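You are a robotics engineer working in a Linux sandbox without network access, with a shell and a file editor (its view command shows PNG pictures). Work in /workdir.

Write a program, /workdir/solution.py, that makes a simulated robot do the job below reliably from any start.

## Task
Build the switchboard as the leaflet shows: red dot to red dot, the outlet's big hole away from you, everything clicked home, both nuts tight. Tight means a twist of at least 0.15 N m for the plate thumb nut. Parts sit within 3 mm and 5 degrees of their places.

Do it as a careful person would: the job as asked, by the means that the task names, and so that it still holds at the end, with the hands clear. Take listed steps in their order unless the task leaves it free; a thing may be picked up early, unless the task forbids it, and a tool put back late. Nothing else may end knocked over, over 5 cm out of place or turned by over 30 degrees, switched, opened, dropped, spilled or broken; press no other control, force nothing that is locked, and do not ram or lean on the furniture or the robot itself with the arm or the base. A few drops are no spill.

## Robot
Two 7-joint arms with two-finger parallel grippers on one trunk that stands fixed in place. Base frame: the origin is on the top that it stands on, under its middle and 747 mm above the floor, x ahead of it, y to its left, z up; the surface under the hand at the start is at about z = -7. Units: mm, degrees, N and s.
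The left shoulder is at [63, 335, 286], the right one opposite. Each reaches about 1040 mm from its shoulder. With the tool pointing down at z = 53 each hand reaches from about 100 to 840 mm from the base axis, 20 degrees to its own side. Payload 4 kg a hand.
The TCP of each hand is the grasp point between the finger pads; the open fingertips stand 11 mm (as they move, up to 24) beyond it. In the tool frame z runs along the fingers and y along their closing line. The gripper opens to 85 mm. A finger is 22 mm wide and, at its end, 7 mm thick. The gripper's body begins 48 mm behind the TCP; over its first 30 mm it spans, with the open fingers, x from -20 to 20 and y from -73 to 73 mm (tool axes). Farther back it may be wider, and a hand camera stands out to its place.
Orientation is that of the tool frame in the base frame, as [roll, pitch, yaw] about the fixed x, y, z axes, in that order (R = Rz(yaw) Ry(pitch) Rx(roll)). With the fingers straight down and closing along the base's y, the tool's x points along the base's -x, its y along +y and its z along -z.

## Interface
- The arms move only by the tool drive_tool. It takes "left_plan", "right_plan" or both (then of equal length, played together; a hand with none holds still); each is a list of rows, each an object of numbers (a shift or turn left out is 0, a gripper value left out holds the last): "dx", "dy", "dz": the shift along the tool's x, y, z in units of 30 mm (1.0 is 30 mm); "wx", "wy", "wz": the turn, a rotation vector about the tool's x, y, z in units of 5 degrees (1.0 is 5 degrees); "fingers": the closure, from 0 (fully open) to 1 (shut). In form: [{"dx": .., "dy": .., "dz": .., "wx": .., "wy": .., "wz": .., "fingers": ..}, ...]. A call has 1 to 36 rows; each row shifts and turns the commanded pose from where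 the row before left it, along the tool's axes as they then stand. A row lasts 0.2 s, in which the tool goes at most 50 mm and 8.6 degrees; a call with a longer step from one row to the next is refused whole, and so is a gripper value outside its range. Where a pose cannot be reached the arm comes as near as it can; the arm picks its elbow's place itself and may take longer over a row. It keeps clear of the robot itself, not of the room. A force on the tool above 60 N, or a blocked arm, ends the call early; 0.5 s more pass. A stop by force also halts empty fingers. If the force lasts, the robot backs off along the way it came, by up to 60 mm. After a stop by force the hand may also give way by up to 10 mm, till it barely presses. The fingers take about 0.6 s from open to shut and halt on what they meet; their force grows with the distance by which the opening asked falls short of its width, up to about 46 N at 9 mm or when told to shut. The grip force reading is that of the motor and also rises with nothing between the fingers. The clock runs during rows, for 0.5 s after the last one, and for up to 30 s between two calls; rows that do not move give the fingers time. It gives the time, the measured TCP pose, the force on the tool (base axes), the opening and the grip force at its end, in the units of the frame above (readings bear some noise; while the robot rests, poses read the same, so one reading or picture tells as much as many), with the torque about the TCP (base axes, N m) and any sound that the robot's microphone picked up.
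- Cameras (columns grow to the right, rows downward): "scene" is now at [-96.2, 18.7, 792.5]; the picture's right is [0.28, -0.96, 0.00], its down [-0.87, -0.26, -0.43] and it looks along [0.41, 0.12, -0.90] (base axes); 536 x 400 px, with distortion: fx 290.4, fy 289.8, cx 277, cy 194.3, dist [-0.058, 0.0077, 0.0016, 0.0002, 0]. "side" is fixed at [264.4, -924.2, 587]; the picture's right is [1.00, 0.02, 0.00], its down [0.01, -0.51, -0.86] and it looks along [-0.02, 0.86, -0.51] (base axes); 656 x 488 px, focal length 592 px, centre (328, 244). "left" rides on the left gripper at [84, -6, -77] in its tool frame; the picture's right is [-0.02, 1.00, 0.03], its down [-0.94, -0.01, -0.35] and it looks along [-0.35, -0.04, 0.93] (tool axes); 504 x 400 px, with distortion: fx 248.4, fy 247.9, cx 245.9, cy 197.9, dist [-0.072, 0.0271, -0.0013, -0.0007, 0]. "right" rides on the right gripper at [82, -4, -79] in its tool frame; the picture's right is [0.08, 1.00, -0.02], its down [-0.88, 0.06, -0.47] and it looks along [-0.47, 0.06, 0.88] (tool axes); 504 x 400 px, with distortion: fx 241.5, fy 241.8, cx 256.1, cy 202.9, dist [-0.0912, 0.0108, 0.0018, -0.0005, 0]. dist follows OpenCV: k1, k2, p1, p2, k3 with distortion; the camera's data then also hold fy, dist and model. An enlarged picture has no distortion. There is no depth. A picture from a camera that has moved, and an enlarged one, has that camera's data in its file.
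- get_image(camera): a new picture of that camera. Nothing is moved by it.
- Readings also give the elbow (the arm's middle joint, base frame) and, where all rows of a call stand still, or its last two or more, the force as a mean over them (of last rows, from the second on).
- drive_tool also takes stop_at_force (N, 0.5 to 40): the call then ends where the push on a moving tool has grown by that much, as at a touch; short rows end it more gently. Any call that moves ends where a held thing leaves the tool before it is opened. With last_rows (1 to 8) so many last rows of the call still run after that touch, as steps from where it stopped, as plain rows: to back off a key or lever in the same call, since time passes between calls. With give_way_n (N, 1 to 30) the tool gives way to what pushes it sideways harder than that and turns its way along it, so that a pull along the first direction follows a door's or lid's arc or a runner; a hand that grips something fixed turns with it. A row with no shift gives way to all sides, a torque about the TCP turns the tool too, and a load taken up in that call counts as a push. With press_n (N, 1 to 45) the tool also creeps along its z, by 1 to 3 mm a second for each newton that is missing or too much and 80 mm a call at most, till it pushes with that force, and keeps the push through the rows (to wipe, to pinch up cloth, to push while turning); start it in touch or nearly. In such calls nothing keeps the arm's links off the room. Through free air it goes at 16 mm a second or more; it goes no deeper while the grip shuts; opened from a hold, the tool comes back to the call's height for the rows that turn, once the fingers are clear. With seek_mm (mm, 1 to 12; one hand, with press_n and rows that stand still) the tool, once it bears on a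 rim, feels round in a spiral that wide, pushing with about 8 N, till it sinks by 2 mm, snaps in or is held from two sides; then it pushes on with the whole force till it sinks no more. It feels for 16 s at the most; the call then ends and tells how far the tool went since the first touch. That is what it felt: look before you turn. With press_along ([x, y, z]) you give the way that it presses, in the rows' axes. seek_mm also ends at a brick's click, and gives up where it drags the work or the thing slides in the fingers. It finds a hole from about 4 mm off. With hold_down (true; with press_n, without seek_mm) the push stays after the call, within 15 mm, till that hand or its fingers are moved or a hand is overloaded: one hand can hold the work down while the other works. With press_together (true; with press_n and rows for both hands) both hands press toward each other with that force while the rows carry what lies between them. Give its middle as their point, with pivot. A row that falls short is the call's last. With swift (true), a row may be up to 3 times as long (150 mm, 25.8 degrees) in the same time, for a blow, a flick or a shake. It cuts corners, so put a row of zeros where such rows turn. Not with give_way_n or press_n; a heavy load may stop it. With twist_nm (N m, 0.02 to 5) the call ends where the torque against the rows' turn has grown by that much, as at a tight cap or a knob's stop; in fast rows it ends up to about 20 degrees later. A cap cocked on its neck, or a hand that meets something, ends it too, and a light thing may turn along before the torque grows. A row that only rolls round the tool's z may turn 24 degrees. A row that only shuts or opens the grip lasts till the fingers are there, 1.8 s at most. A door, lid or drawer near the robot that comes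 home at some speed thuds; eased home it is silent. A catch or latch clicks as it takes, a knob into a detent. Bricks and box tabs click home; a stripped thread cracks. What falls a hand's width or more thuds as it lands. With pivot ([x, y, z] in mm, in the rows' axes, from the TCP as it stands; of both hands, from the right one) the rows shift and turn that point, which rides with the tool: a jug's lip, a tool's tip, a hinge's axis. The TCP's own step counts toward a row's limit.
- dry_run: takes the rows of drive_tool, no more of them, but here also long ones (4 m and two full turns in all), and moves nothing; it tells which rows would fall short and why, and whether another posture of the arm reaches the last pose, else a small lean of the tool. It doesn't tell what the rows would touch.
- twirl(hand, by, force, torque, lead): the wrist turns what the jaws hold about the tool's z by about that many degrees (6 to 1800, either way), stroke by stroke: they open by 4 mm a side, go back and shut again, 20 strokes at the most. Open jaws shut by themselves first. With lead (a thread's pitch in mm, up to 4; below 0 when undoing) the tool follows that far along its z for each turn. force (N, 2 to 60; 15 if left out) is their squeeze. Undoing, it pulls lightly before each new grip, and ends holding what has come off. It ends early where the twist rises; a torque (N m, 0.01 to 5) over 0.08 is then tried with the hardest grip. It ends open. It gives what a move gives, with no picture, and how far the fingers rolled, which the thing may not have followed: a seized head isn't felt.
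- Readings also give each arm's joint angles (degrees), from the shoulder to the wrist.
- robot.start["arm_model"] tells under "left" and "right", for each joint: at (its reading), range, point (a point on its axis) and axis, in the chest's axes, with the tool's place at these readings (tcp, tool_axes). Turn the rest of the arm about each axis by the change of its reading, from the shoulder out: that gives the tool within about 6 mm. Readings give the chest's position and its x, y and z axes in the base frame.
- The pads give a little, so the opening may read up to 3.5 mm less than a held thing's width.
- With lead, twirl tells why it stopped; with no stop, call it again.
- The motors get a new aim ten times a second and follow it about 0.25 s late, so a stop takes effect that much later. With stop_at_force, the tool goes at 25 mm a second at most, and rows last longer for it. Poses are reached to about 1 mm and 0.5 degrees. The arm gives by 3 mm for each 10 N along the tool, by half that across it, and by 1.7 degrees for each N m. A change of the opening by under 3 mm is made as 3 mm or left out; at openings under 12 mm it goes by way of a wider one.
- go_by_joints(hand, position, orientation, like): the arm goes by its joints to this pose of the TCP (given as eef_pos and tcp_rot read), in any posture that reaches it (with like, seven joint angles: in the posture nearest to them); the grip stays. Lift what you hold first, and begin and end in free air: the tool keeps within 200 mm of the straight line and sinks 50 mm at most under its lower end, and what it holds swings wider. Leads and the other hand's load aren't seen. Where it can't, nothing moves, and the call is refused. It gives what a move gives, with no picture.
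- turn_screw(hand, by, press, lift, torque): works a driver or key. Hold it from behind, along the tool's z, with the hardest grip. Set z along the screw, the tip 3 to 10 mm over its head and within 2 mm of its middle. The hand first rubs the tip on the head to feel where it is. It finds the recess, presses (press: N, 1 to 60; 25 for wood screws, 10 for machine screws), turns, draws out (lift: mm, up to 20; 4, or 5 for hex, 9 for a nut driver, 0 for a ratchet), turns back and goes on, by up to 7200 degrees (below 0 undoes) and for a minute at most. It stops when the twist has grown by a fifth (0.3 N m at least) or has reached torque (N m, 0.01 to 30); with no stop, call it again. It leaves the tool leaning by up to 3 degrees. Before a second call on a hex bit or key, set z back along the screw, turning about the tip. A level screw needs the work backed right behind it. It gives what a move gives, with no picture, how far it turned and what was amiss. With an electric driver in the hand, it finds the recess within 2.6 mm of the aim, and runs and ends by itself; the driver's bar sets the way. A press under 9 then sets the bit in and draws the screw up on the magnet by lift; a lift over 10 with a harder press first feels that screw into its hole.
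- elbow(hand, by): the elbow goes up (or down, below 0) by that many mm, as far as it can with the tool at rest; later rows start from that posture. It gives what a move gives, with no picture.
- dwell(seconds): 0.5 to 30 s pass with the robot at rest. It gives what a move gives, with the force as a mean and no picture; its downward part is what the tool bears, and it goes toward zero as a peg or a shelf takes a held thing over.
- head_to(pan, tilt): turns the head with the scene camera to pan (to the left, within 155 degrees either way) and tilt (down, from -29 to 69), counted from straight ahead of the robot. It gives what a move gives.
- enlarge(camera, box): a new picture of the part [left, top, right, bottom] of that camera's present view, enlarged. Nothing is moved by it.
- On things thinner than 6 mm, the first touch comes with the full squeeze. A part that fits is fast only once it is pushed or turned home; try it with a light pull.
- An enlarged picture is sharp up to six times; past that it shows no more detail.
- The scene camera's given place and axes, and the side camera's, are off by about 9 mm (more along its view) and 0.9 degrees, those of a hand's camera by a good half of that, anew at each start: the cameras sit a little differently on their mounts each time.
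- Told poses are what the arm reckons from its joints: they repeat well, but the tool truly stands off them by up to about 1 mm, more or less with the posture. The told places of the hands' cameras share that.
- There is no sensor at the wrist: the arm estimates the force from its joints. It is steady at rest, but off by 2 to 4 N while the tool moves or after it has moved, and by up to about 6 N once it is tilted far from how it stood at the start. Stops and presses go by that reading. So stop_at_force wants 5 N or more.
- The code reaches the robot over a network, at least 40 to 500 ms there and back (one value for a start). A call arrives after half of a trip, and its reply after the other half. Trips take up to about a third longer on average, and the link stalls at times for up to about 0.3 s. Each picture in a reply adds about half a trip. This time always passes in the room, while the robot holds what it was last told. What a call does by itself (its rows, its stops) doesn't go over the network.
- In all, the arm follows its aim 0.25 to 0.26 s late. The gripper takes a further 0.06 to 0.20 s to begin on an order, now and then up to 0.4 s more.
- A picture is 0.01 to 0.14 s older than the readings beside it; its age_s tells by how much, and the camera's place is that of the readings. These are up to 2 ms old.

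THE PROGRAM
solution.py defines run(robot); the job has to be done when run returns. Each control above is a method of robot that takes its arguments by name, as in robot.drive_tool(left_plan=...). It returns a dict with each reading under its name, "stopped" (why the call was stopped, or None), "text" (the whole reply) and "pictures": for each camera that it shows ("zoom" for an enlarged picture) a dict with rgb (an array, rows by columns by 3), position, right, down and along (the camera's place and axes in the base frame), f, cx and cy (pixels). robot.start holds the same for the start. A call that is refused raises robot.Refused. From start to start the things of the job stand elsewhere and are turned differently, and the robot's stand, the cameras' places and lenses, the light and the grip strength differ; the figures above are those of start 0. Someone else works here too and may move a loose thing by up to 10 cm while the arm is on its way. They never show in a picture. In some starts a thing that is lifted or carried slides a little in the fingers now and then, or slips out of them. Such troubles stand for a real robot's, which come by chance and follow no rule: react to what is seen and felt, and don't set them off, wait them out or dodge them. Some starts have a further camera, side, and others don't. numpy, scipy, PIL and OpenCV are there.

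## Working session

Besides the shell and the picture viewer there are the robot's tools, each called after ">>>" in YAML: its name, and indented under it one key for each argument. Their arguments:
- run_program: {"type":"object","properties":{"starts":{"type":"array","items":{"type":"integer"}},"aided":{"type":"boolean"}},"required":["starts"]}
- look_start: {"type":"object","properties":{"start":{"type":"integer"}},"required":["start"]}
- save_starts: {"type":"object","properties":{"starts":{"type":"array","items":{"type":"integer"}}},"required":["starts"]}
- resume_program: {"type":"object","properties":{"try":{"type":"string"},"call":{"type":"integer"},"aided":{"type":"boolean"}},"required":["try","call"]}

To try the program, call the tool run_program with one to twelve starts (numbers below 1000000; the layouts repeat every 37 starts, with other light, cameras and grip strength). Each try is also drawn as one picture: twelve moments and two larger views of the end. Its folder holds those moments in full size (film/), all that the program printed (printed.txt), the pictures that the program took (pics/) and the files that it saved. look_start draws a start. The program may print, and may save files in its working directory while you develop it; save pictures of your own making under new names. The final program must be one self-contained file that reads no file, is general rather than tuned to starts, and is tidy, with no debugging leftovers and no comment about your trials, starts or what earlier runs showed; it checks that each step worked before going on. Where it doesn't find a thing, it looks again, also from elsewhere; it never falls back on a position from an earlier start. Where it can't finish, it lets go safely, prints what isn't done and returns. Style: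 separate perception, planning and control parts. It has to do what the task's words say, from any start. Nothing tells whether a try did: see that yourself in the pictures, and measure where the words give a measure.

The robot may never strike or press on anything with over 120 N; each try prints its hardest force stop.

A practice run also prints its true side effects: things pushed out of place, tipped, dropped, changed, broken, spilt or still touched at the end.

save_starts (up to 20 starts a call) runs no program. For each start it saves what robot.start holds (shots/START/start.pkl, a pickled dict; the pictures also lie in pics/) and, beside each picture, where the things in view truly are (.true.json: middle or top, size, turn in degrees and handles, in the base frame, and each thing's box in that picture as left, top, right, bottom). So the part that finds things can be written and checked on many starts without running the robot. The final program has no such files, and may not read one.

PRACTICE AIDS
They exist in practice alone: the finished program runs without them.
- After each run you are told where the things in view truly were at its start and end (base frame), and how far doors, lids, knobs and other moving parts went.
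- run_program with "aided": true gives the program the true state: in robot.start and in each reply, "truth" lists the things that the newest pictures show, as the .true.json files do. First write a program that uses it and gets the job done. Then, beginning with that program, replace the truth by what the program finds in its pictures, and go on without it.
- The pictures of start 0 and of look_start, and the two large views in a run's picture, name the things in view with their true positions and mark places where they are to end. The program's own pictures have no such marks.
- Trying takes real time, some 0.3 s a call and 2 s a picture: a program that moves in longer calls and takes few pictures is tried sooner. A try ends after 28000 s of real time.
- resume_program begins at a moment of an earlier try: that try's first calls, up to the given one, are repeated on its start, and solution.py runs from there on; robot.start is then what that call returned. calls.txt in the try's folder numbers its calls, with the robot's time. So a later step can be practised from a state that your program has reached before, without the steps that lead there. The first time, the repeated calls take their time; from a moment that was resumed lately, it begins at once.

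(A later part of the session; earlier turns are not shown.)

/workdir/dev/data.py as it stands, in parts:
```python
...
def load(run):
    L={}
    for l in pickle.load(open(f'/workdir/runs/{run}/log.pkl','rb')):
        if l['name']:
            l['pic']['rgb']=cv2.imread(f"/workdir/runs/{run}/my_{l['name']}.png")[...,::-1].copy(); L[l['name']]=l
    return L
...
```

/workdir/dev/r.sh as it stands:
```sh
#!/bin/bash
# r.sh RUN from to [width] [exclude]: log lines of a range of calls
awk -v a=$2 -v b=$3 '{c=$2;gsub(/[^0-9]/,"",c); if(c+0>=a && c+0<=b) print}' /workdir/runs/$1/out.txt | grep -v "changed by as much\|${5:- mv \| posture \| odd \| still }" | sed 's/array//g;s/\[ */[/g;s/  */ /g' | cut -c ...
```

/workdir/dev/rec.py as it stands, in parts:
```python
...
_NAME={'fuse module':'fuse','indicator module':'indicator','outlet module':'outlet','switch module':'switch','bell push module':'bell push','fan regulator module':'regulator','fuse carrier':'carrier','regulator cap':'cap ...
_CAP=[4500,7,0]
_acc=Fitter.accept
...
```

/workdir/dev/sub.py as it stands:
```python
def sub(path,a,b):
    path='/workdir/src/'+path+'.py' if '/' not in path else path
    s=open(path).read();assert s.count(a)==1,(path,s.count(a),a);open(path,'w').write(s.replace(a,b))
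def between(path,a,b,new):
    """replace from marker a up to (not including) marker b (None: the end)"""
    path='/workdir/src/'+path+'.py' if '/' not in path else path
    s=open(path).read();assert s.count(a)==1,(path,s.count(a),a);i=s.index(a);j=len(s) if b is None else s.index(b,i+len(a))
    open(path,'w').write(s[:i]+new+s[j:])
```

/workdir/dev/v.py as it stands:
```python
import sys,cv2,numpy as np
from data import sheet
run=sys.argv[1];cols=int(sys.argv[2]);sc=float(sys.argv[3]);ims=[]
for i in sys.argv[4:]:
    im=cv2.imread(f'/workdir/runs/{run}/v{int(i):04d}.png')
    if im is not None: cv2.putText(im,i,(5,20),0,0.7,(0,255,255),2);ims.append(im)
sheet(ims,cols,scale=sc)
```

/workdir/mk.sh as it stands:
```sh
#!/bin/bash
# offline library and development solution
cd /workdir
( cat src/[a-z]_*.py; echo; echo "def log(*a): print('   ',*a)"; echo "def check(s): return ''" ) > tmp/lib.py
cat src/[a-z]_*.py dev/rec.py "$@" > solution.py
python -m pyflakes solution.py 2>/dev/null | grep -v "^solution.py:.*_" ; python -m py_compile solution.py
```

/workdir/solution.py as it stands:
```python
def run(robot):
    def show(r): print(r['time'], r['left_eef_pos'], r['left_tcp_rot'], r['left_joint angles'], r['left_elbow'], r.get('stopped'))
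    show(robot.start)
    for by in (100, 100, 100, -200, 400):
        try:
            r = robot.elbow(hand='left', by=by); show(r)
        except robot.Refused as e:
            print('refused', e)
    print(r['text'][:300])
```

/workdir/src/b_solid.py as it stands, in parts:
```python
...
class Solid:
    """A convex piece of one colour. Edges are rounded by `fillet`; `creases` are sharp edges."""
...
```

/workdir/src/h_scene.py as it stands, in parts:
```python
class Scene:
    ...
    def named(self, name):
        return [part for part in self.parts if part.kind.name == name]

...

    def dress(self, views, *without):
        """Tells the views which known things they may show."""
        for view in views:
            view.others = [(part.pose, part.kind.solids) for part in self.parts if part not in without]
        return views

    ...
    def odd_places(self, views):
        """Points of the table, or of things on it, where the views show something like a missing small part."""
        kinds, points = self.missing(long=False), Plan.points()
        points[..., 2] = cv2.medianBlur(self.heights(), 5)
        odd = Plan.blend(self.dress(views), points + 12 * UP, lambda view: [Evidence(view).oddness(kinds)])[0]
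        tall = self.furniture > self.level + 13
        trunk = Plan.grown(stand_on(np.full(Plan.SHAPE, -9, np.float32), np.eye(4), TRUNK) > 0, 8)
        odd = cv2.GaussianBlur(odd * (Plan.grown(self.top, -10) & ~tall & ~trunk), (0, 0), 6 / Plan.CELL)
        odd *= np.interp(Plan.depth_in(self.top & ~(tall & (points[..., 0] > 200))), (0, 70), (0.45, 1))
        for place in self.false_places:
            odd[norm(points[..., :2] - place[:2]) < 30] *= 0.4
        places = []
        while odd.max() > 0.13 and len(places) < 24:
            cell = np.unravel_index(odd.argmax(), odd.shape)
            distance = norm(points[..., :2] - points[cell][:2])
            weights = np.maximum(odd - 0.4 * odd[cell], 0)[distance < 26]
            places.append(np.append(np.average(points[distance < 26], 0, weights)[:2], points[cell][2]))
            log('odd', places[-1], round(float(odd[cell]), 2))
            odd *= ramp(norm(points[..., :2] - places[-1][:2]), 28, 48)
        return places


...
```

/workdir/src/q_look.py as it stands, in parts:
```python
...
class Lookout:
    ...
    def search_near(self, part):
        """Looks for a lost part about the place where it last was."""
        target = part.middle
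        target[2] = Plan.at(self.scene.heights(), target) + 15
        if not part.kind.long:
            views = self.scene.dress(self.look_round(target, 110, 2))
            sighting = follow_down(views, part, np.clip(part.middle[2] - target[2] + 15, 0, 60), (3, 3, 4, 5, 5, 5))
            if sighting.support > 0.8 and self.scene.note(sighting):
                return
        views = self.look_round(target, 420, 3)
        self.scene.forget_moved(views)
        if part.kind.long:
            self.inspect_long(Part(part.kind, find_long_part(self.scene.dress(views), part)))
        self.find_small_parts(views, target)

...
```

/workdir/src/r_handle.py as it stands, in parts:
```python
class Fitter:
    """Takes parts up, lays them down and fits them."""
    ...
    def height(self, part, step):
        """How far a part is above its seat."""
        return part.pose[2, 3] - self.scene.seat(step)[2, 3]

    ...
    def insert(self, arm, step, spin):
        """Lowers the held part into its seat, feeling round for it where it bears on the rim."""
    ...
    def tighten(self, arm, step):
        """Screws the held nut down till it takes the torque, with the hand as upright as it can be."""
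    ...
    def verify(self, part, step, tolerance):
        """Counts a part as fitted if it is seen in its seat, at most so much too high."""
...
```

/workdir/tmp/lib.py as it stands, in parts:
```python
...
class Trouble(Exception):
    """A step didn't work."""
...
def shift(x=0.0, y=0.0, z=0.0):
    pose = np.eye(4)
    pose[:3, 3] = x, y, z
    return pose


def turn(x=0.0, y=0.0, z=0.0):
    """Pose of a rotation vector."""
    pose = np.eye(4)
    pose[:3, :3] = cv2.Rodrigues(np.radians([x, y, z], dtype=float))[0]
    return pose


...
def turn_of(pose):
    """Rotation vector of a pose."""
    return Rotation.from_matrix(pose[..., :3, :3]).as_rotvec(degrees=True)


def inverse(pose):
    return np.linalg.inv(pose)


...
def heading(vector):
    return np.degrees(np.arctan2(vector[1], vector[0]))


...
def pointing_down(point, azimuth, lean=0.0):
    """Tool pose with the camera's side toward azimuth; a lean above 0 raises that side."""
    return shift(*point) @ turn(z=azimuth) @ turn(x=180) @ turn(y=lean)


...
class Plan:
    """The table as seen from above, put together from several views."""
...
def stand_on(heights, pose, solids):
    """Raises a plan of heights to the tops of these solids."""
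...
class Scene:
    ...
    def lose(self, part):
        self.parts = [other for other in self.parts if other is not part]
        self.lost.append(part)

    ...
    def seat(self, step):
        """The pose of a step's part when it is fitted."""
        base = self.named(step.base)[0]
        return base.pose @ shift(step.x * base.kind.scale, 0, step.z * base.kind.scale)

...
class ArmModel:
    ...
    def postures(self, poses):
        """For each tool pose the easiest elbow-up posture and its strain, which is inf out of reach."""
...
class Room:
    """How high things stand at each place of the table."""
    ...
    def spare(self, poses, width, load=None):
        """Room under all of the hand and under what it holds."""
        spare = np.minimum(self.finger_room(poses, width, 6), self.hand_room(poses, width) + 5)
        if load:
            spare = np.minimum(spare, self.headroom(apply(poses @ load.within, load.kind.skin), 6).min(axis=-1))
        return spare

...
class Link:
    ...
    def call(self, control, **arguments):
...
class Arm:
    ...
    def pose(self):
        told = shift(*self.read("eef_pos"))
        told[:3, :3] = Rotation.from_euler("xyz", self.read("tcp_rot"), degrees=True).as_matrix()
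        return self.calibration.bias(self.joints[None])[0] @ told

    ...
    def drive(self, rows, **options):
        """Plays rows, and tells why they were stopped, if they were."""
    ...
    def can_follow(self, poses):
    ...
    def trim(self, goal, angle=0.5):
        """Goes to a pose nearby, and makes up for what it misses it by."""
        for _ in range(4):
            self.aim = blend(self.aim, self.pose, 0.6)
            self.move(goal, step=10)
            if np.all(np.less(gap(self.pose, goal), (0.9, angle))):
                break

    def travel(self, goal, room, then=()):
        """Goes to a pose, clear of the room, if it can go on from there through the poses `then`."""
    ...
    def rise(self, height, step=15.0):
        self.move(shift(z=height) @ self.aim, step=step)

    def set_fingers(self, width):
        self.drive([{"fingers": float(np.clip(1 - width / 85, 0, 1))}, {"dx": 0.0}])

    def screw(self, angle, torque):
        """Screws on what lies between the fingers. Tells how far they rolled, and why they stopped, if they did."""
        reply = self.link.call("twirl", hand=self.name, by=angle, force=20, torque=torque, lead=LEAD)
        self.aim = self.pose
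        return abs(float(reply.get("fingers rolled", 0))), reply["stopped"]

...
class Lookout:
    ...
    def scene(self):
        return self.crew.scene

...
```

```bash
cd /workdir && python - <<'E'
import sys; sys.path.insert(0,'dev')
from sub import *
between('src/r_handle.py','    def tighten(self','    def verify(','''    def tighten(self, arm, step):
        """Screws the held nut down, with the hand as upright as it can be, till it takes the torque without turning."""
        part, width, arm.load = arm.held, arm.load.width, None
        self.scene.parts.append(part)
        arm.set_fingers(width + 10)
        upright = pointing_down([*self.scene.seat(step)[:2, 3], arm.aim[2, 3]], heading(arm.aim[:3, 0]))
        reached = np.isfinite(arm.model.postures(upright[None])[1][0]) and arm.can_follow([upright])
        hold, tight = upright if reached else arm.aim, False
        for _ in range(7):
            arm.trim(hold @ turn(z=heading((inverse(hold) @ arm.aim)[:3, 0])))
            rolled, stopped = arm.screw(900, 0.25)
            log('twirl', reached, rolled, stopped, arm.pose[:3, 3] - hold[:3, 3], turn_of(arm.pose @ inverse(hold)), arm.width)
            sunk = shift(z=-np.clip(self.height(part, step), 0, LEAD * rolled / 360))
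            part.pose, hold = sunk @ part.pose, sunk @ hold
            resists = "torque asked for" in str(stopped)
            tight = resists and rolled < 30
            if tight or (stopped and not resists):
                break
            if resists:
                arm.screw(30, 0.34)
        arm.rise(self.HOVER)
        arm.set_fingers(width + 20)
        if not tight:
            self.scene.lose(part)
            raise Trouble("the nut doesn't get tight")
        self.verify(part, step, 2.2)

''')
E
cat > tmp/x_drop.py <<'E'
_COUNT=99;_CAP[0]=9000
_RNG=np.random.default_rng(_SEED);_DONE=set();_ins=Fitter.insert
def _drop(self,arm,step,spin):
    if step in _DONE: return _ins(self,arm,step,spin)
    _DONE.add(step);kind=arm.load.kind
    off=shift(_RNG.uniform(-60,60),_RNG.uniform(-28,28))@turn(z=_RNG.uniform(-40,40)) if not kind.long else shift(_RNG.uniform(-40,40),_RNG.uniform(-10,50))@turn(z=_RNG.uniform(-10,10))
    goal=self.scene.seat(step)@off@spin@inverse(arm.load.within);room=Room(self.scene)
    goal=shift(z=max(kind.entry+24,14-room.spare(goal,arm.width,arm.load)))@goal
    if not arm.travel(goal,room): return _ins(self,arm,step,spin)
    log('DROP',step.name,off[:2,3])
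    arm.link.call('drive_tool',**{arm.name+'_plan':[{'fingers':max(0,1-(arm.width+12)/85)},{'dx':0.},{'dx':0.},{'fingers':1.}]})
    arm.drive([{'dx':0.}])
Fitter.insert=_drop
E
grep -a "ADVANCE\|ACCEPT" runs/025_start7/out.txt | cut -c1-60 | head -14;  echo "_SEED=1" > tmp/x_seed.py; cat src/g_recognise.py
```

```text
[466 c263] ADVANCE grid [ 407.8 -291.1    8.3] rss 241 cpu 4
[517 c296] ACCEPT grid
[517 c296] ADVANCE fuse [  24.8 -415.6    5.8] rss 241 cpu 4
[559 c314] ADVANCE fuse [ 156.  -646.    12.4] rss 241 cpu 5
[590 c334] ACCEPT fuse
[593 c336] ADVANCE indicator [294.  423.4   5.6] rss 241 cpu
[631 c354] ADVANCE indicator [348.  482.   11.3] rss 247 cpu
[662 c375] ACCEPT indicator
[666 c377] ADVANCE outlet [ 115.5 -203.4    9.8] rss 247 cpu
[697 c397] ACCEPT outlet
[700 c399] ADVANCE switch [267.9 231.6   4.7] rss 247 cpu 55
[745 c421] ADVANCE switch [276. 218.   6.] rss 247 cpu 56
[772 c436] ADVANCE switch [516. 386.  12.] rss 247 cpu 58
[820 c460] ACCEPT switch


# Logarithmic ranges: brightness against the table's and blueness, first on upright faces, which mirror
# the table, then on level ones, which in shadow look like upright ones; last the greenness.
LOOKS = {
    "white": ((-0.5, 3.0), (-0.15, 0.12), (0.3, 3.0), (-0.12, 0.1), (-0.03, 0.03)),
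    "dark": ((-4.0, -0.85), (-0.1, 0.35), (-2.0, -0.35), (-0.1, 0.1), (-0.05, 0.06)),
    "hole": ((-4.0, -0.6), (-1.0, 0.4), (-4.0, -0.5), (-1.0, 0.4), (-0.2, 0.2)),
    "pocket": ((-4.0, -0.6), (-3.0, 0.2), (-4.0, 2.0), (-3.0, -0.2), (0.0, 1.0)),
    "steel": ((-0.8, 0.6), (-0.12, 0.3), (-0.3, 1.5), (-0.12, 0.08), (-0.04, 0.04)),
    "mirror": ((-0.9, 0.6), (-0.12, 0.4), (-0.6, 1.2), (-0.12, 0.2), (-0.06, 0.06)),
    "grey": ((-1.5, -0.4), (-0.15, 0.2), (-0.3, 0.4), (-0.07, 0.07), (-0.04, 0.04)),
    "cream": ((-0.7, 0.5), (-0.4, -0.12), (-0.2, 1.0), (-0.3, -0.08), (-0.02, 0.12)),
    "green": ((-2.0, 1.0), (0.0, 0.7), (-1.0, 1.0), (-0.1, 0.5), (0.16, 2.0)),
    "blue": ((-2.0, 1.0), (0.5, 3.0), (-1.0, 1.0), (0.5, 3.0), (-0.3, 0.16)),
    "red": ((-2.0, 1.0), (-3.0, 0.0), (-1.0, 1.0), (-3.0, -0.2), (-2.0, -0.22)),
    "wood": ((-2.0, 0.0), (-1.2, -0.1), (-1.2, 0.4), (-1.3, -0.25), (-0.2, 0.12)),
    "brass": ((-2.0, 2.0), (-3.0, -0.4), (-1.0, 2.0), (-3.0, -0.3), (0.0, 1.0)),
    "print": ((-4.0, 3.0), (-3.0, 3.0), (-4.0, 3.0), (-3.0, 3.0), (-3.0, 3.0)),
}
COLOURS = np.array(sorted([*LOOKS, "table"]))


class Evidence:
    """How much better each colour would explain each bit of a view than the known things do."""

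    STRIDE = 3

    def __init__(self, view):
        self.view = view
        coarse = np.s_[::self.STRIDE, ::self.STRIDE]
        colours = view.colours
        light, blue, green, table, wood = (layer[coarse].ravel() for layer in (
            colours.light, colours.blue, colours.green, colours.table, colours.wood))
        self.shape = view.clear[coarse].shape
        self.pixels = np.indices(self.shape)[::-1].reshape(2, -1).T * float(self.STRIDE)

        def within(values, limits, soft):
            return ramp(values, limits[0] - soft, limits[0]) * ramp(values, limits[1] + soft, limits[1])

        def match(colour):
            if colour == "table":
                return [np.maximum(table * ramp(light, -1.2, -0.8), wood / 2)] * 2
            looks = LOOKS[colour]
            upright, level = (within(light, looks[k], 0.3) * within(blue, looks[k + 1], 0.1) for k in (0, 2))
            return np.array([upright, np.maximum(level, 0.7 * upright)]) * within(green, looks[4], 0.06)

        matches = np.array([match(colour) for colour in COLOURS])
        colour, self.distance, normal = first_hits(view, view.others, self.pixels)
        known = matches[COLOURS.searchsorted(colour), :, np.arange(len(colour))].max(axis=1)
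        self.gains = (matches - np.maximum(known, 0.15)) * view.clear[coarse].ravel()

    def oddness(self, kinds):
        """A picture of how much each bit looks like a part of these kinds that isn't known yet."""
        colours = {solid.colour for kind in kinds for solid in kind.solids[:2]} - {"mirror"}
        odd = self.gains[COLOURS.searchsorted(list(colours))].max(axis=(0, 1)).reshape(self.shape)
        return np.kron(odd.clip(0), np.ones((self.STRIDE,) * 2, np.float32))[:self.view.size[1], :self.view.size[0]]

    def rough_scores(self, kind, poses, share):
        """The area that a part would explain at each pose, from a share of its specks."""
        points, normals, colours = (values[:int(share * len(values))] for values in kind.specks)
        local = inverse(self.view.pose) @ poses
        seen = apply(local, points)
        cells = np.rint((seen[..., :2] / seen[..., 2:] * self.view.focal + self.view.centre) / self.STRIDE)
        inside = np.all((cells >= 0) & (cells < self.shape[::-1]), axis=-1)
        index = np.where(inside, cells @ [1, self.shape[1]], 0).astype(int)
        distance = np.sqrt(np.einsum("npi,npi->np", seen, seen))
        eyes = -np.einsum("ni,nij->nj", local[:, :3, 3], local[:, :3, :3])
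        area = np.maximum(eyes @ normals.T - np.sum(points * normals, axis=1), 0) / distance
        level = poses[:, 2, :3] @ unit(normals).T > 0.75
        gain = self.gains[COLOURS.searchsorted(colours), level.astype(int), index]
        return np.sum(gain * area * (inside & (distance < self.distance[index] + 2)), axis=1) / share

    def score(self, kind, pose):
        """The area that a part at a pose explains, and the area that it shows."""
        colour, distance, normal = first_hits(self.view, [(pose, kind.solids)], self.pixels)
        shown = np.flatnonzero((distance < self.distance + 2) & self.view.shows(self.pixels))
        area = (self.STRIDE * self.view.depth(pose[:3, 3]) / self.view.focal[0]) ** 2
        gain = self.gains[COLOURS.searchsorted(colour[shown]), (normal[shown, 2] > 0.75).astype(int), shown]
        return np.array([gain.sum(), len(shown)]) * area


class Sighting:
    """A guess at a part, fitted to the edges in some views, and how well the views bear it out."""

    def __init__(self, evidence, kind, pose, slack, axes=np.eye(4)):
        frame = axes.copy()
        frame[:3, 3] = apply(pose, kind.middle)
        fit = Fit([each.view for each in evidence], kind.solids, pose, slack, (2.5, 1.2, 0.8), frame)
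        self.kind, self.pose, self.support = kind, fit.pose, fit.support
        score, area = sum(each.score(kind, fit.pose) for each in evidence)
        self.match = score / max(area, 100.0)
        self.merit = score * (0.3 + self.support)
        self.quality = self.support + max(self.match, 0)
        self.edges = fit.count * fit.support

    @property
    def sure(self):
        return self.match > 0.35 and self.support > 0.68

    @property
    def likely(self):
        return self.support > np.interp(self.match, (0, 0.2), (0.78, 0.58))


def climb(evidence, kind, seeds, spread, keep, axes=np.eye(4)):
    """Improves the best of some poses by chance steps of some spread along and about the axes.

    Returns the best score and pose.
    """
    def scores_of(poses, share):
        chunks = np.array_split(poses, len(poses) // 120 + 1)
        return sum(np.concatenate([each.rough_scores(kind, chunk, share) for chunk in chunks]) for each in evidence)

    chance = np.random.default_rng(0)
    poses = seeds[np.argsort(-scores_of(seeds, 0.2))[:keep]]
    for size in np.geomspace(1, 0.15, 9):
        tries = max(24, 90 // len(poses))
        steps = chance.normal(size=(len(poses) * tries, 6)) * spread * size
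        steps[::tries] = 0
        moved = np.repeat(poses @ shift(*kind.middle), tries, axis=0)
        moved[:, :3, :3] = turns(steps[:, 3:] @ axes[:3, :3].T)[:, :3, :3] @ moved[:, :3, :3]
        moved[:, :3, 3] += steps[:, :3] @ axes[:3, :3].T
        moved = moved @ shift(*-kind.middle)
        scores = scores_of(moved, 0.35 if size > 0.4 else 1.0).reshape(-1, tries)
        best = np.arange(len(poses)) * tries + scores.argmax(axis=1)
        poses = moved[best[np.argsort(-scores.max(axis=1))[:max(2, int(0.75 * len(poses)))]]]
    return scores.max(), poses[0]


def scattered(pose, kind, spread, count):
    """Poses strewn about one, up to some spread along and about its level axes."""
    steps = np.random.default_rng(0).uniform(-1, 1, (count, 6)) * spread
    frame = shift(*apply(pose, kind.middle)) @ turn(z=heading(pose[:3, 0]))
    return frame @ turns(steps[:, 3:], steps[:, :3]) @ inverse(frame) @ pose


def lying_like(pose, kind):
    """The pose of a part that is turned like this one and lies on the origin."""
    centred = shift(*-apply(pose, kind.middle)) @ pose
    return shift(z=-apply(centred, kind.corners)[:, 2].min()) @ centred


def resting_poses(kind, point):
    """For each face that a part can lie on, poses turned every way about a point of its support."""
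    faces = [np.eye(4), turn(x=90), turn(x=180)] + ([turn(y=90), turn(y=-90), turn(x=-90)] if kind.turns else [])
    places = turns([(0, 0, yaw) for yaw in range(0, 360, 20) for _ in range(5)],
                   point + np.tile([(0, 0, 0), (6, 0, 0), (-6, 0, 0), (0, 6, 0), (0, -6, 0)], (18, 1)))
    return [places @ lying_like(face, kind) for face in faces]


def look_alikes(part, kinds):
    """The kinds and poses that look much like a part."""
    kind = part.kind
    if not kind.in_row:
        changes = [np.eye(4), turn(y=180)]
    else:
        changes = [turn(z=angle) for angle in range(0, 360, 90 if kind.size[0] > kind.size[1] else 180)]
    return itertools.product([other for other in kinds if np.array_equal(other.grip_size, kind.grip_size)],
                             [part.pose @ shift(*kind.middle) @ change @ shift(*-kind.middle) for change in changes])


def recognise(views, kinds, point, anyhow=False):
    """The likeliest small part that lies flat on a point, or else leans there anyhow."""
    def sighting(kind, pose):
        tilt = 5 if anyhow or kind.turns else 0.1
        return Sighting(evidence, kind, pose, (3, 3, 1, tilt, tilt, 6))

    evidence = [Evidence(view) for view in views]
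    starts = sorted(((kind, seeds) for kind in kinds for seeds in resting_poses(kind, point)),
                    key=lambda start: -sum(each.rough_scores(*start, 0.2) for each in evidence).max())
    guesses = [(*climb(evidence, kind, seeds, (3.5, 3.5, 0.5, 0, 0, 10), 4), kind) for kind, seeds in starts[:16]]
    if anyhow:
        places = point + np.random.default_rng(0).uniform((-9, -9, -8), (9, 9, 30), (3000, 3))
        for kind in kinds:
            seeds = poses_of(Rotation.random(3000, 0), places) @ shift(*-kind.middle)
            guesses.append((*climb(evidence, kind, seeds, (3, 3, 3, 12, 12, 12), 50), kind))
    guesses.sort(key=lambda guess: -guess[0])
    best = max((sighting(kind, pose) for _, pose, kind in guesses[:6]), key=lambda each: each.merit)
    alike = list(look_alikes(best, kinds))
    if best.kind.in_row:
        return sighting(*max(alike, key=lambda guess: sum(each.score(*guess)[0] for each in evidence)))
    if best.kind.turns is None:
        upright, sideways, upended = resting_poses(best.kind, np.append(apply(best.pose, best.kind.middle)[:2], point[2]))
        alike += [(best.kind, pose) for pose in (upright[0], upended[0], *sideways[::5])]
    found = sorted((sighting(*guess) for guess in alike), key=lambda each: -each.edges)
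    return max((sighting(each.kind, each.pose) for each in found[:4]),
               key=lambda each: each.edges * (1 + 0.03 * each.pose[2, 2]))


def follow(views, part, slack, axes=np.eye(4)):
    """A sighting of a part that should be within about some slack of its pose."""
    evidence = [Evidence(view) for view in views]
    sighting = Sighting(evidence, part.kind, part.pose, np.divide(slack, 5), axes)
    if sighting.support < 0.85:
        _, pose = climb(evidence, part.kind, np.array([part.pose] * 4), np.array(slack), 4, axes)
        if part.kind.turns is None:
            pose = pose @ turn(z=-turn_of(inverse(part.pose) @ pose)[2])
        others = [Sighting(evidence, part.kind, start, slack, axes) for start in (part.pose, pose)]
        return max(sighting, *others, key=lambda each: each.quality + 0.05 * (each is sighting))
    return sighting


def follow_down(views, part, depth, slack, axes=np.eye(4)):
    """The best sighting of a part that may have sunk straight down by up to some depth."""
    sightings = []
    for z in np.linspace(0, depth, int(depth / (1.5 * slack[2])) + 2):
        sightings.append(follow(views, Part(part.kind, shift(z=-z) @ part.pose), slack, axes))
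        if sightings[-1].support > 0.84:
            break
    return max(sightings, key=lambda each: each.quality)


def mistaken(view, part, kinds):
    """Whether a view shows a module of another kind than thought, or one that is the other way round."""
    evidence = Evidence(view)
    best = max(evidence.score(*guess)[0] for guess in look_alikes(part, kinds))
    return part.kind.in_row and best > evidence.score(part.kind, part.pose)[0] + 70


def measure_box(views, pose):
    """The support, the box's pose and the kit's scale, from close views of the box's ends."""
    evidence, found = [Evidence(view) for view in views], []
    for scale in np.arange(0.9, 1.12, 0.03):
        kind = make_kinds(scale)["box"]
        seeds = scattered(shift(z=(scale - 1) * BOX_HEIGHT) @ pose, kind, (20, 10, 3, 0, 0, 2), 300)
        _, start = climb(evidence, kind, seeds, (4, 2, 1, 0, 0, 0.5), 4)
        fit = Fit(views, kind.solids, start, (4, 4, 3, 0, 0, 1), (5, 3, 1.5, 0.8), start, 0.03)
        found.append((fit.support, fit.pose, scale * fit.scale))
    return max(found, key=lambda each: each[0])


def find_long_part(views, part):
    """The likeliest pose of the grid or the plate, which has been moved or has fallen from where it was."""
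    evidence = [Evidence(view) for view in views]
    seeds = np.vstack([scattered(part.pose, part.kind, (110, 110, 6, 8, 0, 25), 4000),
                       scattered(shift(z=-25) @ part.pose, part.kind, (25, 35, 35, 30, 10, 10), 4000)])
    return climb(evidence, part.kind, seeds, (10, 4, 4, 8, 2, 2), 40, part.pose)[1]


def measure_long_part(views, part):
    """A sighting of the grid or the plate from close views of its ends."""
    evidence = [Evidence(view) for view in views]
    seeds = scattered(part.pose, part.kind, (6, 5, 7, 14, 1, 1.5), 800)
    _, pose = climb(evidence, part.kind, seeds, (2, 2, 2, 4, 0.7, 0.7), 8, part.pose)
    if part.kind.name in DOT_X:
        pose = red_dot_first(views, Part(part.kind, pose))
    best = Sighting(evidence, part.kind, pose, (3, 3, 3, 5, 1, 1), pose)
    for step in np.random.default_rng(0).uniform(-1, 1, (16, 6)) * (2, 3, 4, 4, 0.7, 0.5):
        if best.support < 0.88:
            other = Sighting(evidence, part.kind, best.pose @ shift(*step[:3]) @ turn(*step[3:]), (3, 3, 3, 5, 1, 1), pose)
            best = max(best, other, key=lambda each: each.quality)
    return best
```

```bash
cd /workdir && python dev/mkresume.py 025_start7 263 tmp/x_seed.py tmp/x_drop.py
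```

```text
(no output)
```

>>> resume_program:
  try: "025_start7"
  call: 263
  aided: true

```text
start 7: the program ran to its end; ended at 1824 s after 819 calls; force stops 0; side effects: none; picture: runs/029_start7/film.png
truly, at the start (base frame, mm): module grid middle [407.0, -291.0, 8.0], turned 100.0 degrees; face plate middle [397.0, 139.0, 8.0], turned 84.0 degrees; fuse module middle [25.0, -415.0, 6.0], turned 74.0 degrees; indicator module middle [294.0, 423.0, 6.0], turned -71.0 degrees; outlet module middle [115.0, -203.0, 10.0], turned 75.0 degrees; switch module middle [485.0, -298.0, 6.0], turned -87.0 degrees; switch module middle [268.0, 232.0, 6.0], turned 112.0 degrees; switch module middle [281.0, -456.0, 6.0], turned 32.0 degrees; switch module middle [252.0, 337.0, 6.0], turned -96.0 degrees; switch module middle [161.0, 320.0, 6.0], turned -174.0 degrees; bell push module middle [333.0, -556.0, 6.0], turned -168.0 degrees; fan regulator module middle [18.0, 149.0, 15.0], turned 132.0 degrees; fuse carrier middle [154.0, -110.0, 2.0], turned 67.0 degrees; regulator cap middle [186.0, 208.0, 2.0], turned 38.0 degrees; plate thumb nut middle [131.0, 28.0, 2.0], turned -68.0 degrees; plate thumb nut middle [181.0, -312.0, 2.0], turned 110.0 degrees
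truly, at the end (base frame, mm): 
DEV CAP
```

```bash
cd /workdir && dev/r.sh 029_start7 0 9999 150 "NOFOLLOW\|odd\| mv \|posture\|still\|trimmed\|align\| load \|felt\|heard\|pressed\|ADVANCE\|laid" | head -120
```

```text
[468 c266] move grid right 5.2 final lean 11 w 59 79 togo 0.0
[473 c270] confirm [-0.2 -0. 0. ] [0. -0. 0.] m 0.76 s 0.94 T [0.5 -0.1 0.3] tilt 0
[480 c274] grip -0.2 [0.1 0.1 0.3] [-1.8 -1.2 0.8] 47.6
[489 c278] DROP grid [0.9 47. ]
[492 c280] PRINT Trying again: the grid slipped in the right hand.
[517 c302] note grid [379.1 -70.8 27.5] 5 m 0.46 s 0.42 T [0.1 0.2 11.5] tilt 178
[598 c357] note grid [379.2 -71.3 16.2] 2 m 0.74 s 0.87 T [0.2 -0.3 0.2] tilt 178
[628 c372] note plate [505.9 456.5 16.8] 15 m -0.69 s 0.05 T none
[628 c372] move grid left 3.7 final lean 1 w 59 79 togo 0.0
[638 c376] confirm [0.1 0.1 0. ] [-0. -0. 0.1] m 0.75 s 0.84 T [0.4 -0.2 0.2] tilt 178
[644 c379] grip 0.2 [-0.8 -0.5 0.2] [-1.6 -0.9 0.5] 47.9
[698 c411] verify grid 2.8 1.2 0.7 m 0.67 s 0.82 
[698 c411] ACCEPT grid
[741 c435] note plate [413.2 138. 7.8] 0 m 0.50 s 0.94 
[758 c439] move fuse right 15.5 [156. -646. 10.8] lean 62 w 42 62 togo 0.0
[764 c443] confirm [-0.1 -0.1 -0. ] [-0. 0. -0.2] m 0.81 s 1.00 
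[770 c447] grip -0.1 [-0.4 0.3 0.7] [-2.5 2.9 0.7] 47.2
[786 c455] move fuse right 5.2 final lean 0 w 42 62 togo 0.0
[790 c459] confirm [-0.4 -0.4 0. ] [0.1 0. -0.6] m 0.60 s 0.99 
[795 c462] grip -0.1 [0.3 0.5 0.1] [-0.4 -0.5 -0.7] 47.9
[810 c468] DROP fuse [53.8 -10.5]
[812 c470] PRINT Trying again: the fuse slipped in the right hand.
[848 c495] note indicator [264.1 18. 46.7] 173 m 0.20 s 0.20 T WRONG fuse [-3.9 -12. -16.3] tilt 84
[858 c501] note nut [269.2 -208. 20. ] 90 m 0.02 s 0.24 T none
[866 c507] note nut [268.7 79.2 62.4] 90 m 0.04 s 0.16 T none
[875 c513] note nut [280.9 -52.3 18.9] 90 m -0.04 s 0.14 T none
[951 c566] note regulator [269.8 27.9 37.4] 55 m 0.13 s 0.20 T none
[963 c572] note switch [819. -93. 14.9] 90 m 0.28 s 0.03 T none
[998 c585] note switch [806. 238.6 12.1] 3 m 0.61 s 0.26 T none
[998 c585] PRINT Trying again: the fuse is nowhere to be seen.
[1072 c635] note regulator [-112. 84.5 18.8] 90 m 0.67 s 0.04 T none
[1083 c642] note nut [229.7 -98.8 18.2] 90 m -0.24 s 0.44 T none
[1098 c648] note regulator [-124.5 198.5 18.4] 90 m 0.38 s 0.05 T none
[1098 c648] PRINT Trying again: the fuse is nowhere to be seen.
[1172 c699] note regulator [836. -54. 14.6] 89 m 0.74 s 0.02 T none
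[1185 c705] note regulator [-108.5 46.4 16.9] 90 m 0.67 s 0.04 T none
[1196 c711] note regulator [-115.6 130.1 16.1] 89 m 0.68 s 0.06 T none
[1209 c717] note nut [749.9 -72.4 5.9] 90 m -0.23 s 0.00 T none
[1221 c723] note nut [225.9 -23.7 18.2] 90 m -0.20 s 0.49 T none
[1230 c729] note nut [212.8 59. 18.2] 90 m 0.06 s 0.50 T none
[1230 c729] PRINT Trying again: the fuse is nowhere to be seen.
[1303 c780] note nut [748.4 -99.5 6.3] 90 m -0.27 s 0.00 T none
[1313 c786] note regulator [834.8 -107.6 15.6] 3 m 0.52 s 0.19 T none
[1323 c792] note nut [237.5 -68.3 18.1] 90 m -0.10 s 0.58 T none
[1341 c801] note cap [248.1 17. 14.2] 179 m 0.07 s 0.36 
[1355 c807] note carrier [255.3 -171.5 21.6] 90 m -0.65 s 0.83 
[1366 c813] note regulator [842.6 -187.6 18.7] 91 m 0.68 s 0.02 
[1396 c827] note cap [699.3 428.5 8. ] 90 m 0.46 s 0.28 
[1396 c827] PRINT Trying again: the fuse is nowhere to be seen.
[1485 c882] note regulator [690. 482.9 16.4] 75 m 0.31 s 0.15 
[1501 c889] note nut [235.3 -141.5 18.6] 90 m -0.04 s 0.54 
[1542 c904] note regulator [845.4 -228.4 14. ] 48 m 0.81 s 0.06 
[1553 c910] note carrier [257.8 -199.7 22.1] 90 m -0.53 s 0.55 
[1563 c916] note nut [472.6 -295.1 5.8] 90 m 0.01 s 0.60 
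[1563 c916] PRINT Trying again: the fuse is nowhere to be seen.
[1635 c967] note regulator [843.5 -144. 14.1] 0 m 0.51 s 0.00 
[1643 c973] note nut [500.9 -293.1 29.5] 90 m -0.12 s 0.37 
[1658 c980] note nut [133.2 31.1 18.6] 0 m -0.19 s 0.37 
[1672 c987] note regulator [-95.5 -69.3 16.5] 88 m 0.61 s 0.17 
[1688 c995] note regulator [864.7 -557. 14.2] 3 m 0.56 s 0.18 
[1688 c995] PRINT Trying again: the fuse is nowhere to be seen.
[1754 c1045] note nut [333.5 -555.9 29.2] 90 m 0.00 s 0.18 
[1768 c1052] note regulator [856. -344.3 17.8] 90 m 0.59 s 0.01 
[1777 c1058] note regulator [847.8 -285.5 17.8] 89 m 0.61 s 0.02 
[1794 c1067] note nut [298.8 429.4 24.8] 0 m -0.15 s 0.23 
[1813 c1075] note regulator [874.7 -624.5 14.8] 0 m 0.53 s 0.02 
[1824 c1082] note regulator [855.7 -428.4 14.6] 2 m 0.53 s 0.15 
[1824 c1082] PRINT Trying again: the fuse is nowhere to be seen.
[1824 c1083] PRINT DEV CAP
```

```bash
cd /workdir && dev/r.sh 029_start7 468 496 150 "NOFOLLOW\| mv \|posture\|still" | head -30; ls runs/029_start7/v0[34]*.png | sed 's/.*v0//;s/.png//' | tr '\n' ' '; python dev/v.py 029_start7 3 0.9 376 $(ls runs/029_start7/v04[7-9]*.png | sed 's/.*v0//;s/.png//' | head -8) 2>/dev/null
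```

```text
[810 c468] DROP fuse [53.8 -10.5]
[812 c470] PRINT Trying again: the fuse slipped in the right hand.
[832 c486] odd [266.4 5.9 8.3] 0.58
[832 c486] odd [-86.4 111. -6.1] 0.32
[832 c486] odd [-90.9 172.5 -6.1] 0.3
[832 c486] odd [-96.7 262.5 -6.1] 0.29
[832 c486] odd [-83.2 57.2 -6.1] 0.29
[832 c486] odd [-33.8 342.9 -6.1] 0.24
[832 c486] odd [276.1 -209.8 8.3] 0.23
[832 c486] odd [-94.1 217.6 -6.1] 0.21
[832 c486] odd [266.2 72.6 50.6] 0.19
[832 c486] odd [173.6 -318.4 -6.1] 0.19
[832 c486] odd [268.3 -49.6 8.3] 0.13
[848 c495] note indicator [264.1 18. 46.7] 173 m 0.20 s 0.20 T WRONG fuse [-3.9 -12. -16.3] tilt 84
302 308 310 312 314 316 318 320 322 324 328 330 332 334 336 338 340 342 344 348 351 354 357 363 366 369 372 376 384 385 398 401 408 411 417 420 423 426 429 432 435 443 459 474 477 480 483 486 489 492 495 498 
```

View /workdir/tmp/m.png

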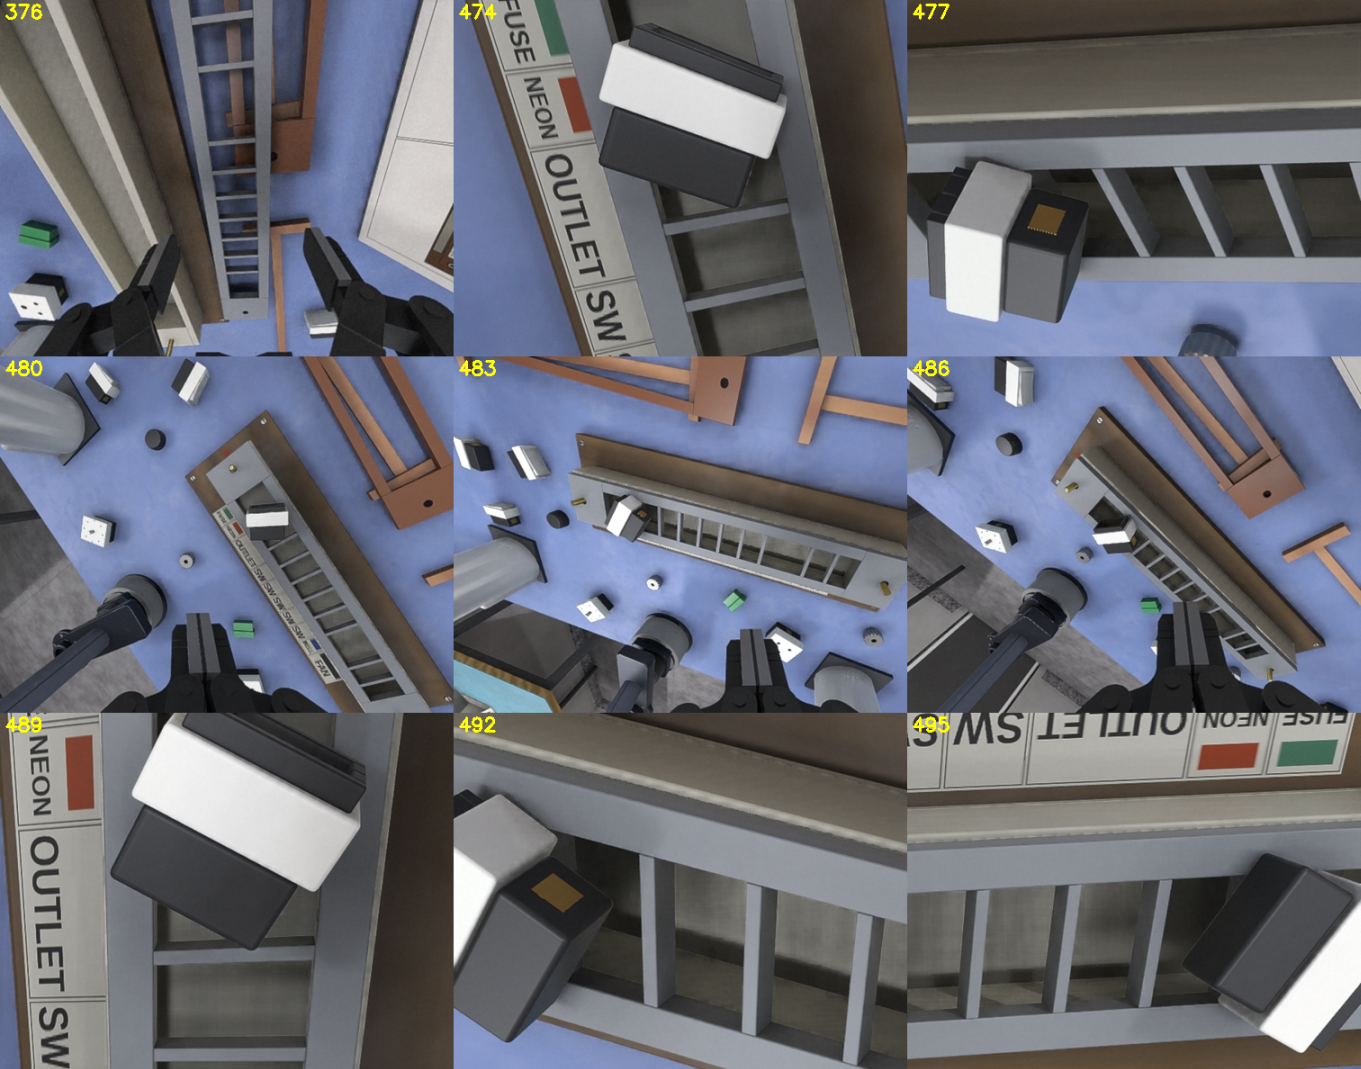

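```bash
cd /workdir && cat src/f_survey.py
```

```text
class Plan:
    """The table as seen from above, put together from several views."""

    CELL = 2.0
    CORNER = np.float32([-300, -1150])
    SHAPE = (680, 1150)
    BANDS = [np.s_[row:row + 40] for row in range(0, 680, 40)]

    def __init__(self, views, level):
        self.level = level
        shares = self.blend(views, self.points(level + 12), lambda view: [view.colours.table, view.colours.wood, 1])
        self.table, self.wood, self.other = shares[0], shares[1], shares[2] - shares[0] - shares[1]
        self.bare = self._bare(views)
        self.top = self.footprint(self.points()[largest_piece(self.bare)][::7])

    @classmethod
    def cells(cls, points):
        """Row and column of points."""
        return (np.asarray(points)[..., :2] - cls.CORNER) / cls.CELL

    @classmethod
    def at(cls, layer, points):
        """What a layer holds under points."""
        cells = np.clip(cls.cells(points) + 0.5, 0, np.subtract(cls.SHAPE, 1)).astype(int)
        return layer[cells[..., 0], cells[..., 1]]

    @classmethod
    def points(cls, z=0.0):
        x, y = np.indices(cls.SHAPE, np.float32) * cls.CELL + cls.CORNER[:, None, None]
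        return np.dstack([x, y, np.full_like(x, z)])

    @classmethod
    def footprint(cls, points):
        mask = np.zeros(cls.SHAPE, np.uint8)
        fill_hull(mask, cls.cells(points)[:, ::-1], 1)
        return mask > 0

    @classmethod
    def depth_in(cls, mask):
        """How many mm each cell lies inside a mask."""
        return cv2.distanceTransform(mask.astype(np.uint8), cv2.DIST_L2, 5) * cls.CELL

    @classmethod
    def grown(cls, mask, by):
        """A mask grown by so many mm, or shrunk if that is below 0."""
        return cls.depth_in(~mask) <= by if by > 0 else cls.depth_in(mask) > -by

    @classmethod
    def blend(cls, views, points, layers_of):
        """What layers of the views show at these points, trusting steep views most; 0 where unseen."""
        sums = None
        for view in views:
            clear = view.clear.astype(np.float32)
            image = np.dstack([layer * clear for layer in layers_of(view)] + [clear])
            sums = np.zeros((*cls.SHAPE, image.shape[2]), np.float32) if sums is None else sums
            for rows in cls.BANDS:
                pixels = view.project(points[rows])
                weight = view.shows(pixels, 1) * unit(view.eye - points[rows])[..., 2] ** 8
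                sums[rows] += view.sample(image, pixels) * weight[..., None]
            view.forget()
        *totals, trust = cv2.split(sums)
        return [np.where(trust > 0.02, total / (trust + 1e-9), 0) for total in totals]

    def _bare(self, views):
        """Where any view shows the bare table."""
        points = self.points(self.level)
        seen = np.zeros(self.SHAPE, bool)
        for view in views:
            table = ndimage.binary_erosion(view.colours.table > 0.7, np.ones((2, 2)))
            for rows in self.BANDS:
                pixels, steep = view.project(points[rows]), unit(view.eye - points[rows])[..., 2] > 0.45
                seen[rows] |= view.pick(table, pixels) & view.shows(pixels, 1) & steep
            view.forget()
        return self.grown(self.grown(seen, -4), 4)

    def locate(self, kind, taken=()):
        """The pose, at height 0, at which a long thing's top view matches best."""
        free = self.top.copy()
        for part in taken:
            free &= ~self.footprint(part.corners)
        layers = [cv2.pyrDown(layer * free) for layer in (self.table, self.wood, self.other)]
        half = int(kind.size[0] / self.CELL / 4) + 8
        best = (-np.inf, None)
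        for yaw in np.arange(-180.0, 0.0, 1.5):
            drawing = np.zeros((4 * half + 1,) * 2, np.uint8)
            for solid in kind.solids:
                cells = apply(turn(z=yaw), solid.corners)[:, 1::-1] / self.CELL + 2 * half
                fill_hull(drawing, cells, 1 if solid.colour == "wood" else 2)
            solid, around = drawing > 0, self.grown(drawing > 0, 14) & (drawing == 0)
            patterns = [around / around.sum(), (drawing == 1) / solid.sum(), (drawing == 2) / solid.sum()]
            score = sum(cv2.filter2D(layer, -1, 4 * cv2.pyrDown(pattern), borderType=cv2.BORDER_CONSTANT)
                        for layer, pattern in zip(layers, patterns)) - 1
            if score.max() > best[0]:
                cell = np.unravel_index(score.argmax(), score.shape)
                best = (score.max(), shift(*(self.CORNER + 2 * self.CELL * np.array(cell))) @ turn(z=yaw))
        return best[1]

    def furniture(self, known):
        """Heights of what isn't of the kit: rests, leaflet, clutter, the wall and the robot's trunk."""
        explained = ~self.grown(self.top, -15)
        for corners in [part.corners for part in known] + [solid.corners for solid in TRUNK]:
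            explained |= self.footprint(corners)
        explained = self.grown(explained, 5)
        x = self.points()[..., 0]
        beyond = self.depth_in(~self.top)
        wall = (beyond > 0) & (x > x[self.top].max() - 200)
        heights = np.where(wall, 700, np.clip(2 * (beyond - 100), 0, 250)).astype(np.float32)
        heights[(self.wood > 0.4) & ~explained] = 11
        bulky = self.grown(self.grown(~self.bare & ~explained & (x > 200), -30), 45) & ~self.bare
        pieces, count = ndimage.label(bulky & ~explained)
        for piece in range(1, count + 1):
            heights = np.maximum(heights, self._bulk_heights(self.points()[pieces == piece]))
        return stand_on(heights + np.float32(self.level), np.eye(4), TRUNK)

    def _bulk_heights(self, points):
        """A wide thing is taken to slope up from its front edge, like the leaflet; a small one is a lump."""
        area = self.grown(self.footprint(points), 6)
        if np.ptp(points[:, 1]) < 250:
            return area * np.float32(100 if len(points) > 700 else 0)
        normals = np.array([turn(z=angle)[:3, 0] for angle in range(-50, 51)])
        reach = points @ normals.T
        front = np.percentile(reach, 0.5, axis=0)
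        best = np.argmax(np.sum(reach < front + 10, axis=0))
        return (area * np.clip(1.6 * (self.points() @ normals[best] - front[best] + 10), 0, 280)).astype(np.float32)


def largest_piece(mask):
    pieces, _ = ndimage.label(mask)
    return pieces == np.argmax(np.bincount(pieces.ravel())[1:]) + 1


def stand_on(heights, pose, solids):
    """Raises a plan of heights to the tops of these solids."""
    for solid in solids:
        corners = apply(pose, solid.corners)
        cells = Plan.cells(corners)
        low = np.maximum(cells.min(axis=0).astype(int), 0)
        high = np.maximum(cells.max(axis=0).astype(int) + 2, 0)
        patch = heights[low[0]:high[0], low[1]:high[1]]
        if patch.size:
            tops = np.full(patch.shape, -np.inf, np.float32)
            fill_hull(tops, (cells - low)[:, ::-1], float(corners[:, 2].max()))
            np.maximum(patch, tops, out=patch)
    return heights


def red_dot_first(views, part):
    """A long part's pose, turned so that its red dot lies where its shape has it."""
    dot = next(solid for solid in part.kind.solids if solid.colour == "red").corners.mean(axis=0)
    ring = np.array([turn(z=angle)[:3, 0] for angle in range(0, 360, 30)])

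    def redness(pose):
        steps = []
        for view in views:
            pixels = view.project(apply(pose, dot + np.array([2.0, 7.0])[:, None, None] * ring))
            if view.shows(pixels, 1).all():
                inner, outer = np.median(view.sample(view.colours.green + view.colours.blue / 2, pixels), axis=1)
                steps.append(outer - inner)
        return np.percentile(steps, 75) if steps else 0.1

    return max((part.pose, part.pose @ turn(z=180)), key=redness)
```

```bash
cd /workdir && export OMP_NUM_THREADS=1 && python - <<'E'
import sys; sys.path.insert(0,'dev')
from sub import *
sub('src/h_scene.py','''    def dress(self, views, *without):
''','''    def supports(self):
        """The heights at which a small part would come to lie. It doesn't pass through the grid's windows."""
        heights = cv2.medianBlur(self.heights(), 5)
        for grid in self.named("grid"):
            stand_on(heights, grid.pose, [Solid(grid.kind.corners, "grey")])
        return heights

    def dress(self, views, *without):
''')
sub('src/h_scene.py','points[..., 2] = cv2.medianBlur(self.heights(), 5)','points[..., 2] = self.supports()')
sub('src/q_look.py','target[2] = Plan.at(self.scene.heights(), target) + 15','target[2] = Plan.at(self.scene.supports(), target) + 15')
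E
sed -n 1,62p src/b_solid.py; python dev/mkresume.py 025_start7 314 tmp/x_seed.py tmp/x_drop.py; sed -i 's/^_CAP=\[4500,7,0\]/_CAP=[4500,3,0]/' solution.py
```

```text
# =============================================================================
# Shapes
# =============================================================================

class Solid:
    """A convex piece of one colour. Edges are rounded by `fillet`; `creases` are sharp edges."""

    def __init__(self, corners, colour, fillet=0.0, creases=()):
        self.corners = np.asarray(corners, float)
        self.colour, self.fillet, self.creases = colour, fillet, list(creases)
        self.core = self.corners - fillet * np.sign(self.corners - self.corners.mean(axis=0))

    def planes(self):
        return np.unique(ConvexHull(self.corners).equations.round(5), axis=0)

    def hit(self, eye, rays):
        """Distance along each ray to the solid (inf for a miss) and the face's normal."""
        slope = rays @ self.planes[:, :3].T
        reach = -(self.planes[:, :3] @ eye + self.planes[:, 3]) / np.where(slope == 0, 1e-12, slope)
        entry = np.where(slope < 0, reach, -np.inf)
        near, far = entry.max(axis=1), np.where(slope >= 0, reach, np.inf).min(axis=1)
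        return np.where((near < far) & (near > 0), near, np.inf), self.planes[entry.argmax(axis=1), :3]

    def moved(self, pose):
        return Solid(apply(pose, self.corners), self.colour, self.fillet, self.creases)

    def scaled(self, scale):
        return Solid(self.corners * scale, self.colour, self.fillet * scale, self.creases)


def block(x, y, z, colour, fillet=0.0, sharp=False):
    """A box; each extent is a (low, high) pair or a width about zero."""
    spans = [(-s / 2, s / 2) if np.isscalar(s) else s for s in (x, y, z)]
    creases = [(1, 3), (5, 7), (1, 5), (3, 7)] if sharp else ()
    return Solid(list(itertools.product(*spans)), colour, fillet, creases)


def turned(profile, colour, x=0.0, y=0.0):
    """A round piece from its (diameter, height) pairs."""
    angles = np.linspace(0, 2 * np.pi, 24, endpoint=False)
    return Solid([(x + d / 2 * np.cos(a), y + d / 2 * np.sin(a), z) for d, z in profile for a in angles], colour)


def spot(diameter, x, y, z, colour):
    return turned([(diameter, z - 0.05), (diameter, z + 0.05)], colour, x, y)


def skin(solids, spacing):
    """Points on the corners, edges and faces of solids, about that far apart."""
    points = [solid.corners for solid in solids]
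    for solid in solids:
        for triangle in solid.corners[ConvexHull(solid.corners).simplices]:
            count = int(np.ceil(norm(triangle - np.roll(triangle, 1, axis=0)).max() / spacing * 1.5))
            shares = np.array([(i, j, count - i - j) for i in range(count + 1) for j in range(count + 1 - i)])
            points.append(shares[np.argsort(shares.min(axis=1))] @ triangle / count)
    points = np.vstack(points)
    return points[np.unique(np.rint(points / spacing), axis=0, return_index=True)[1]]
```

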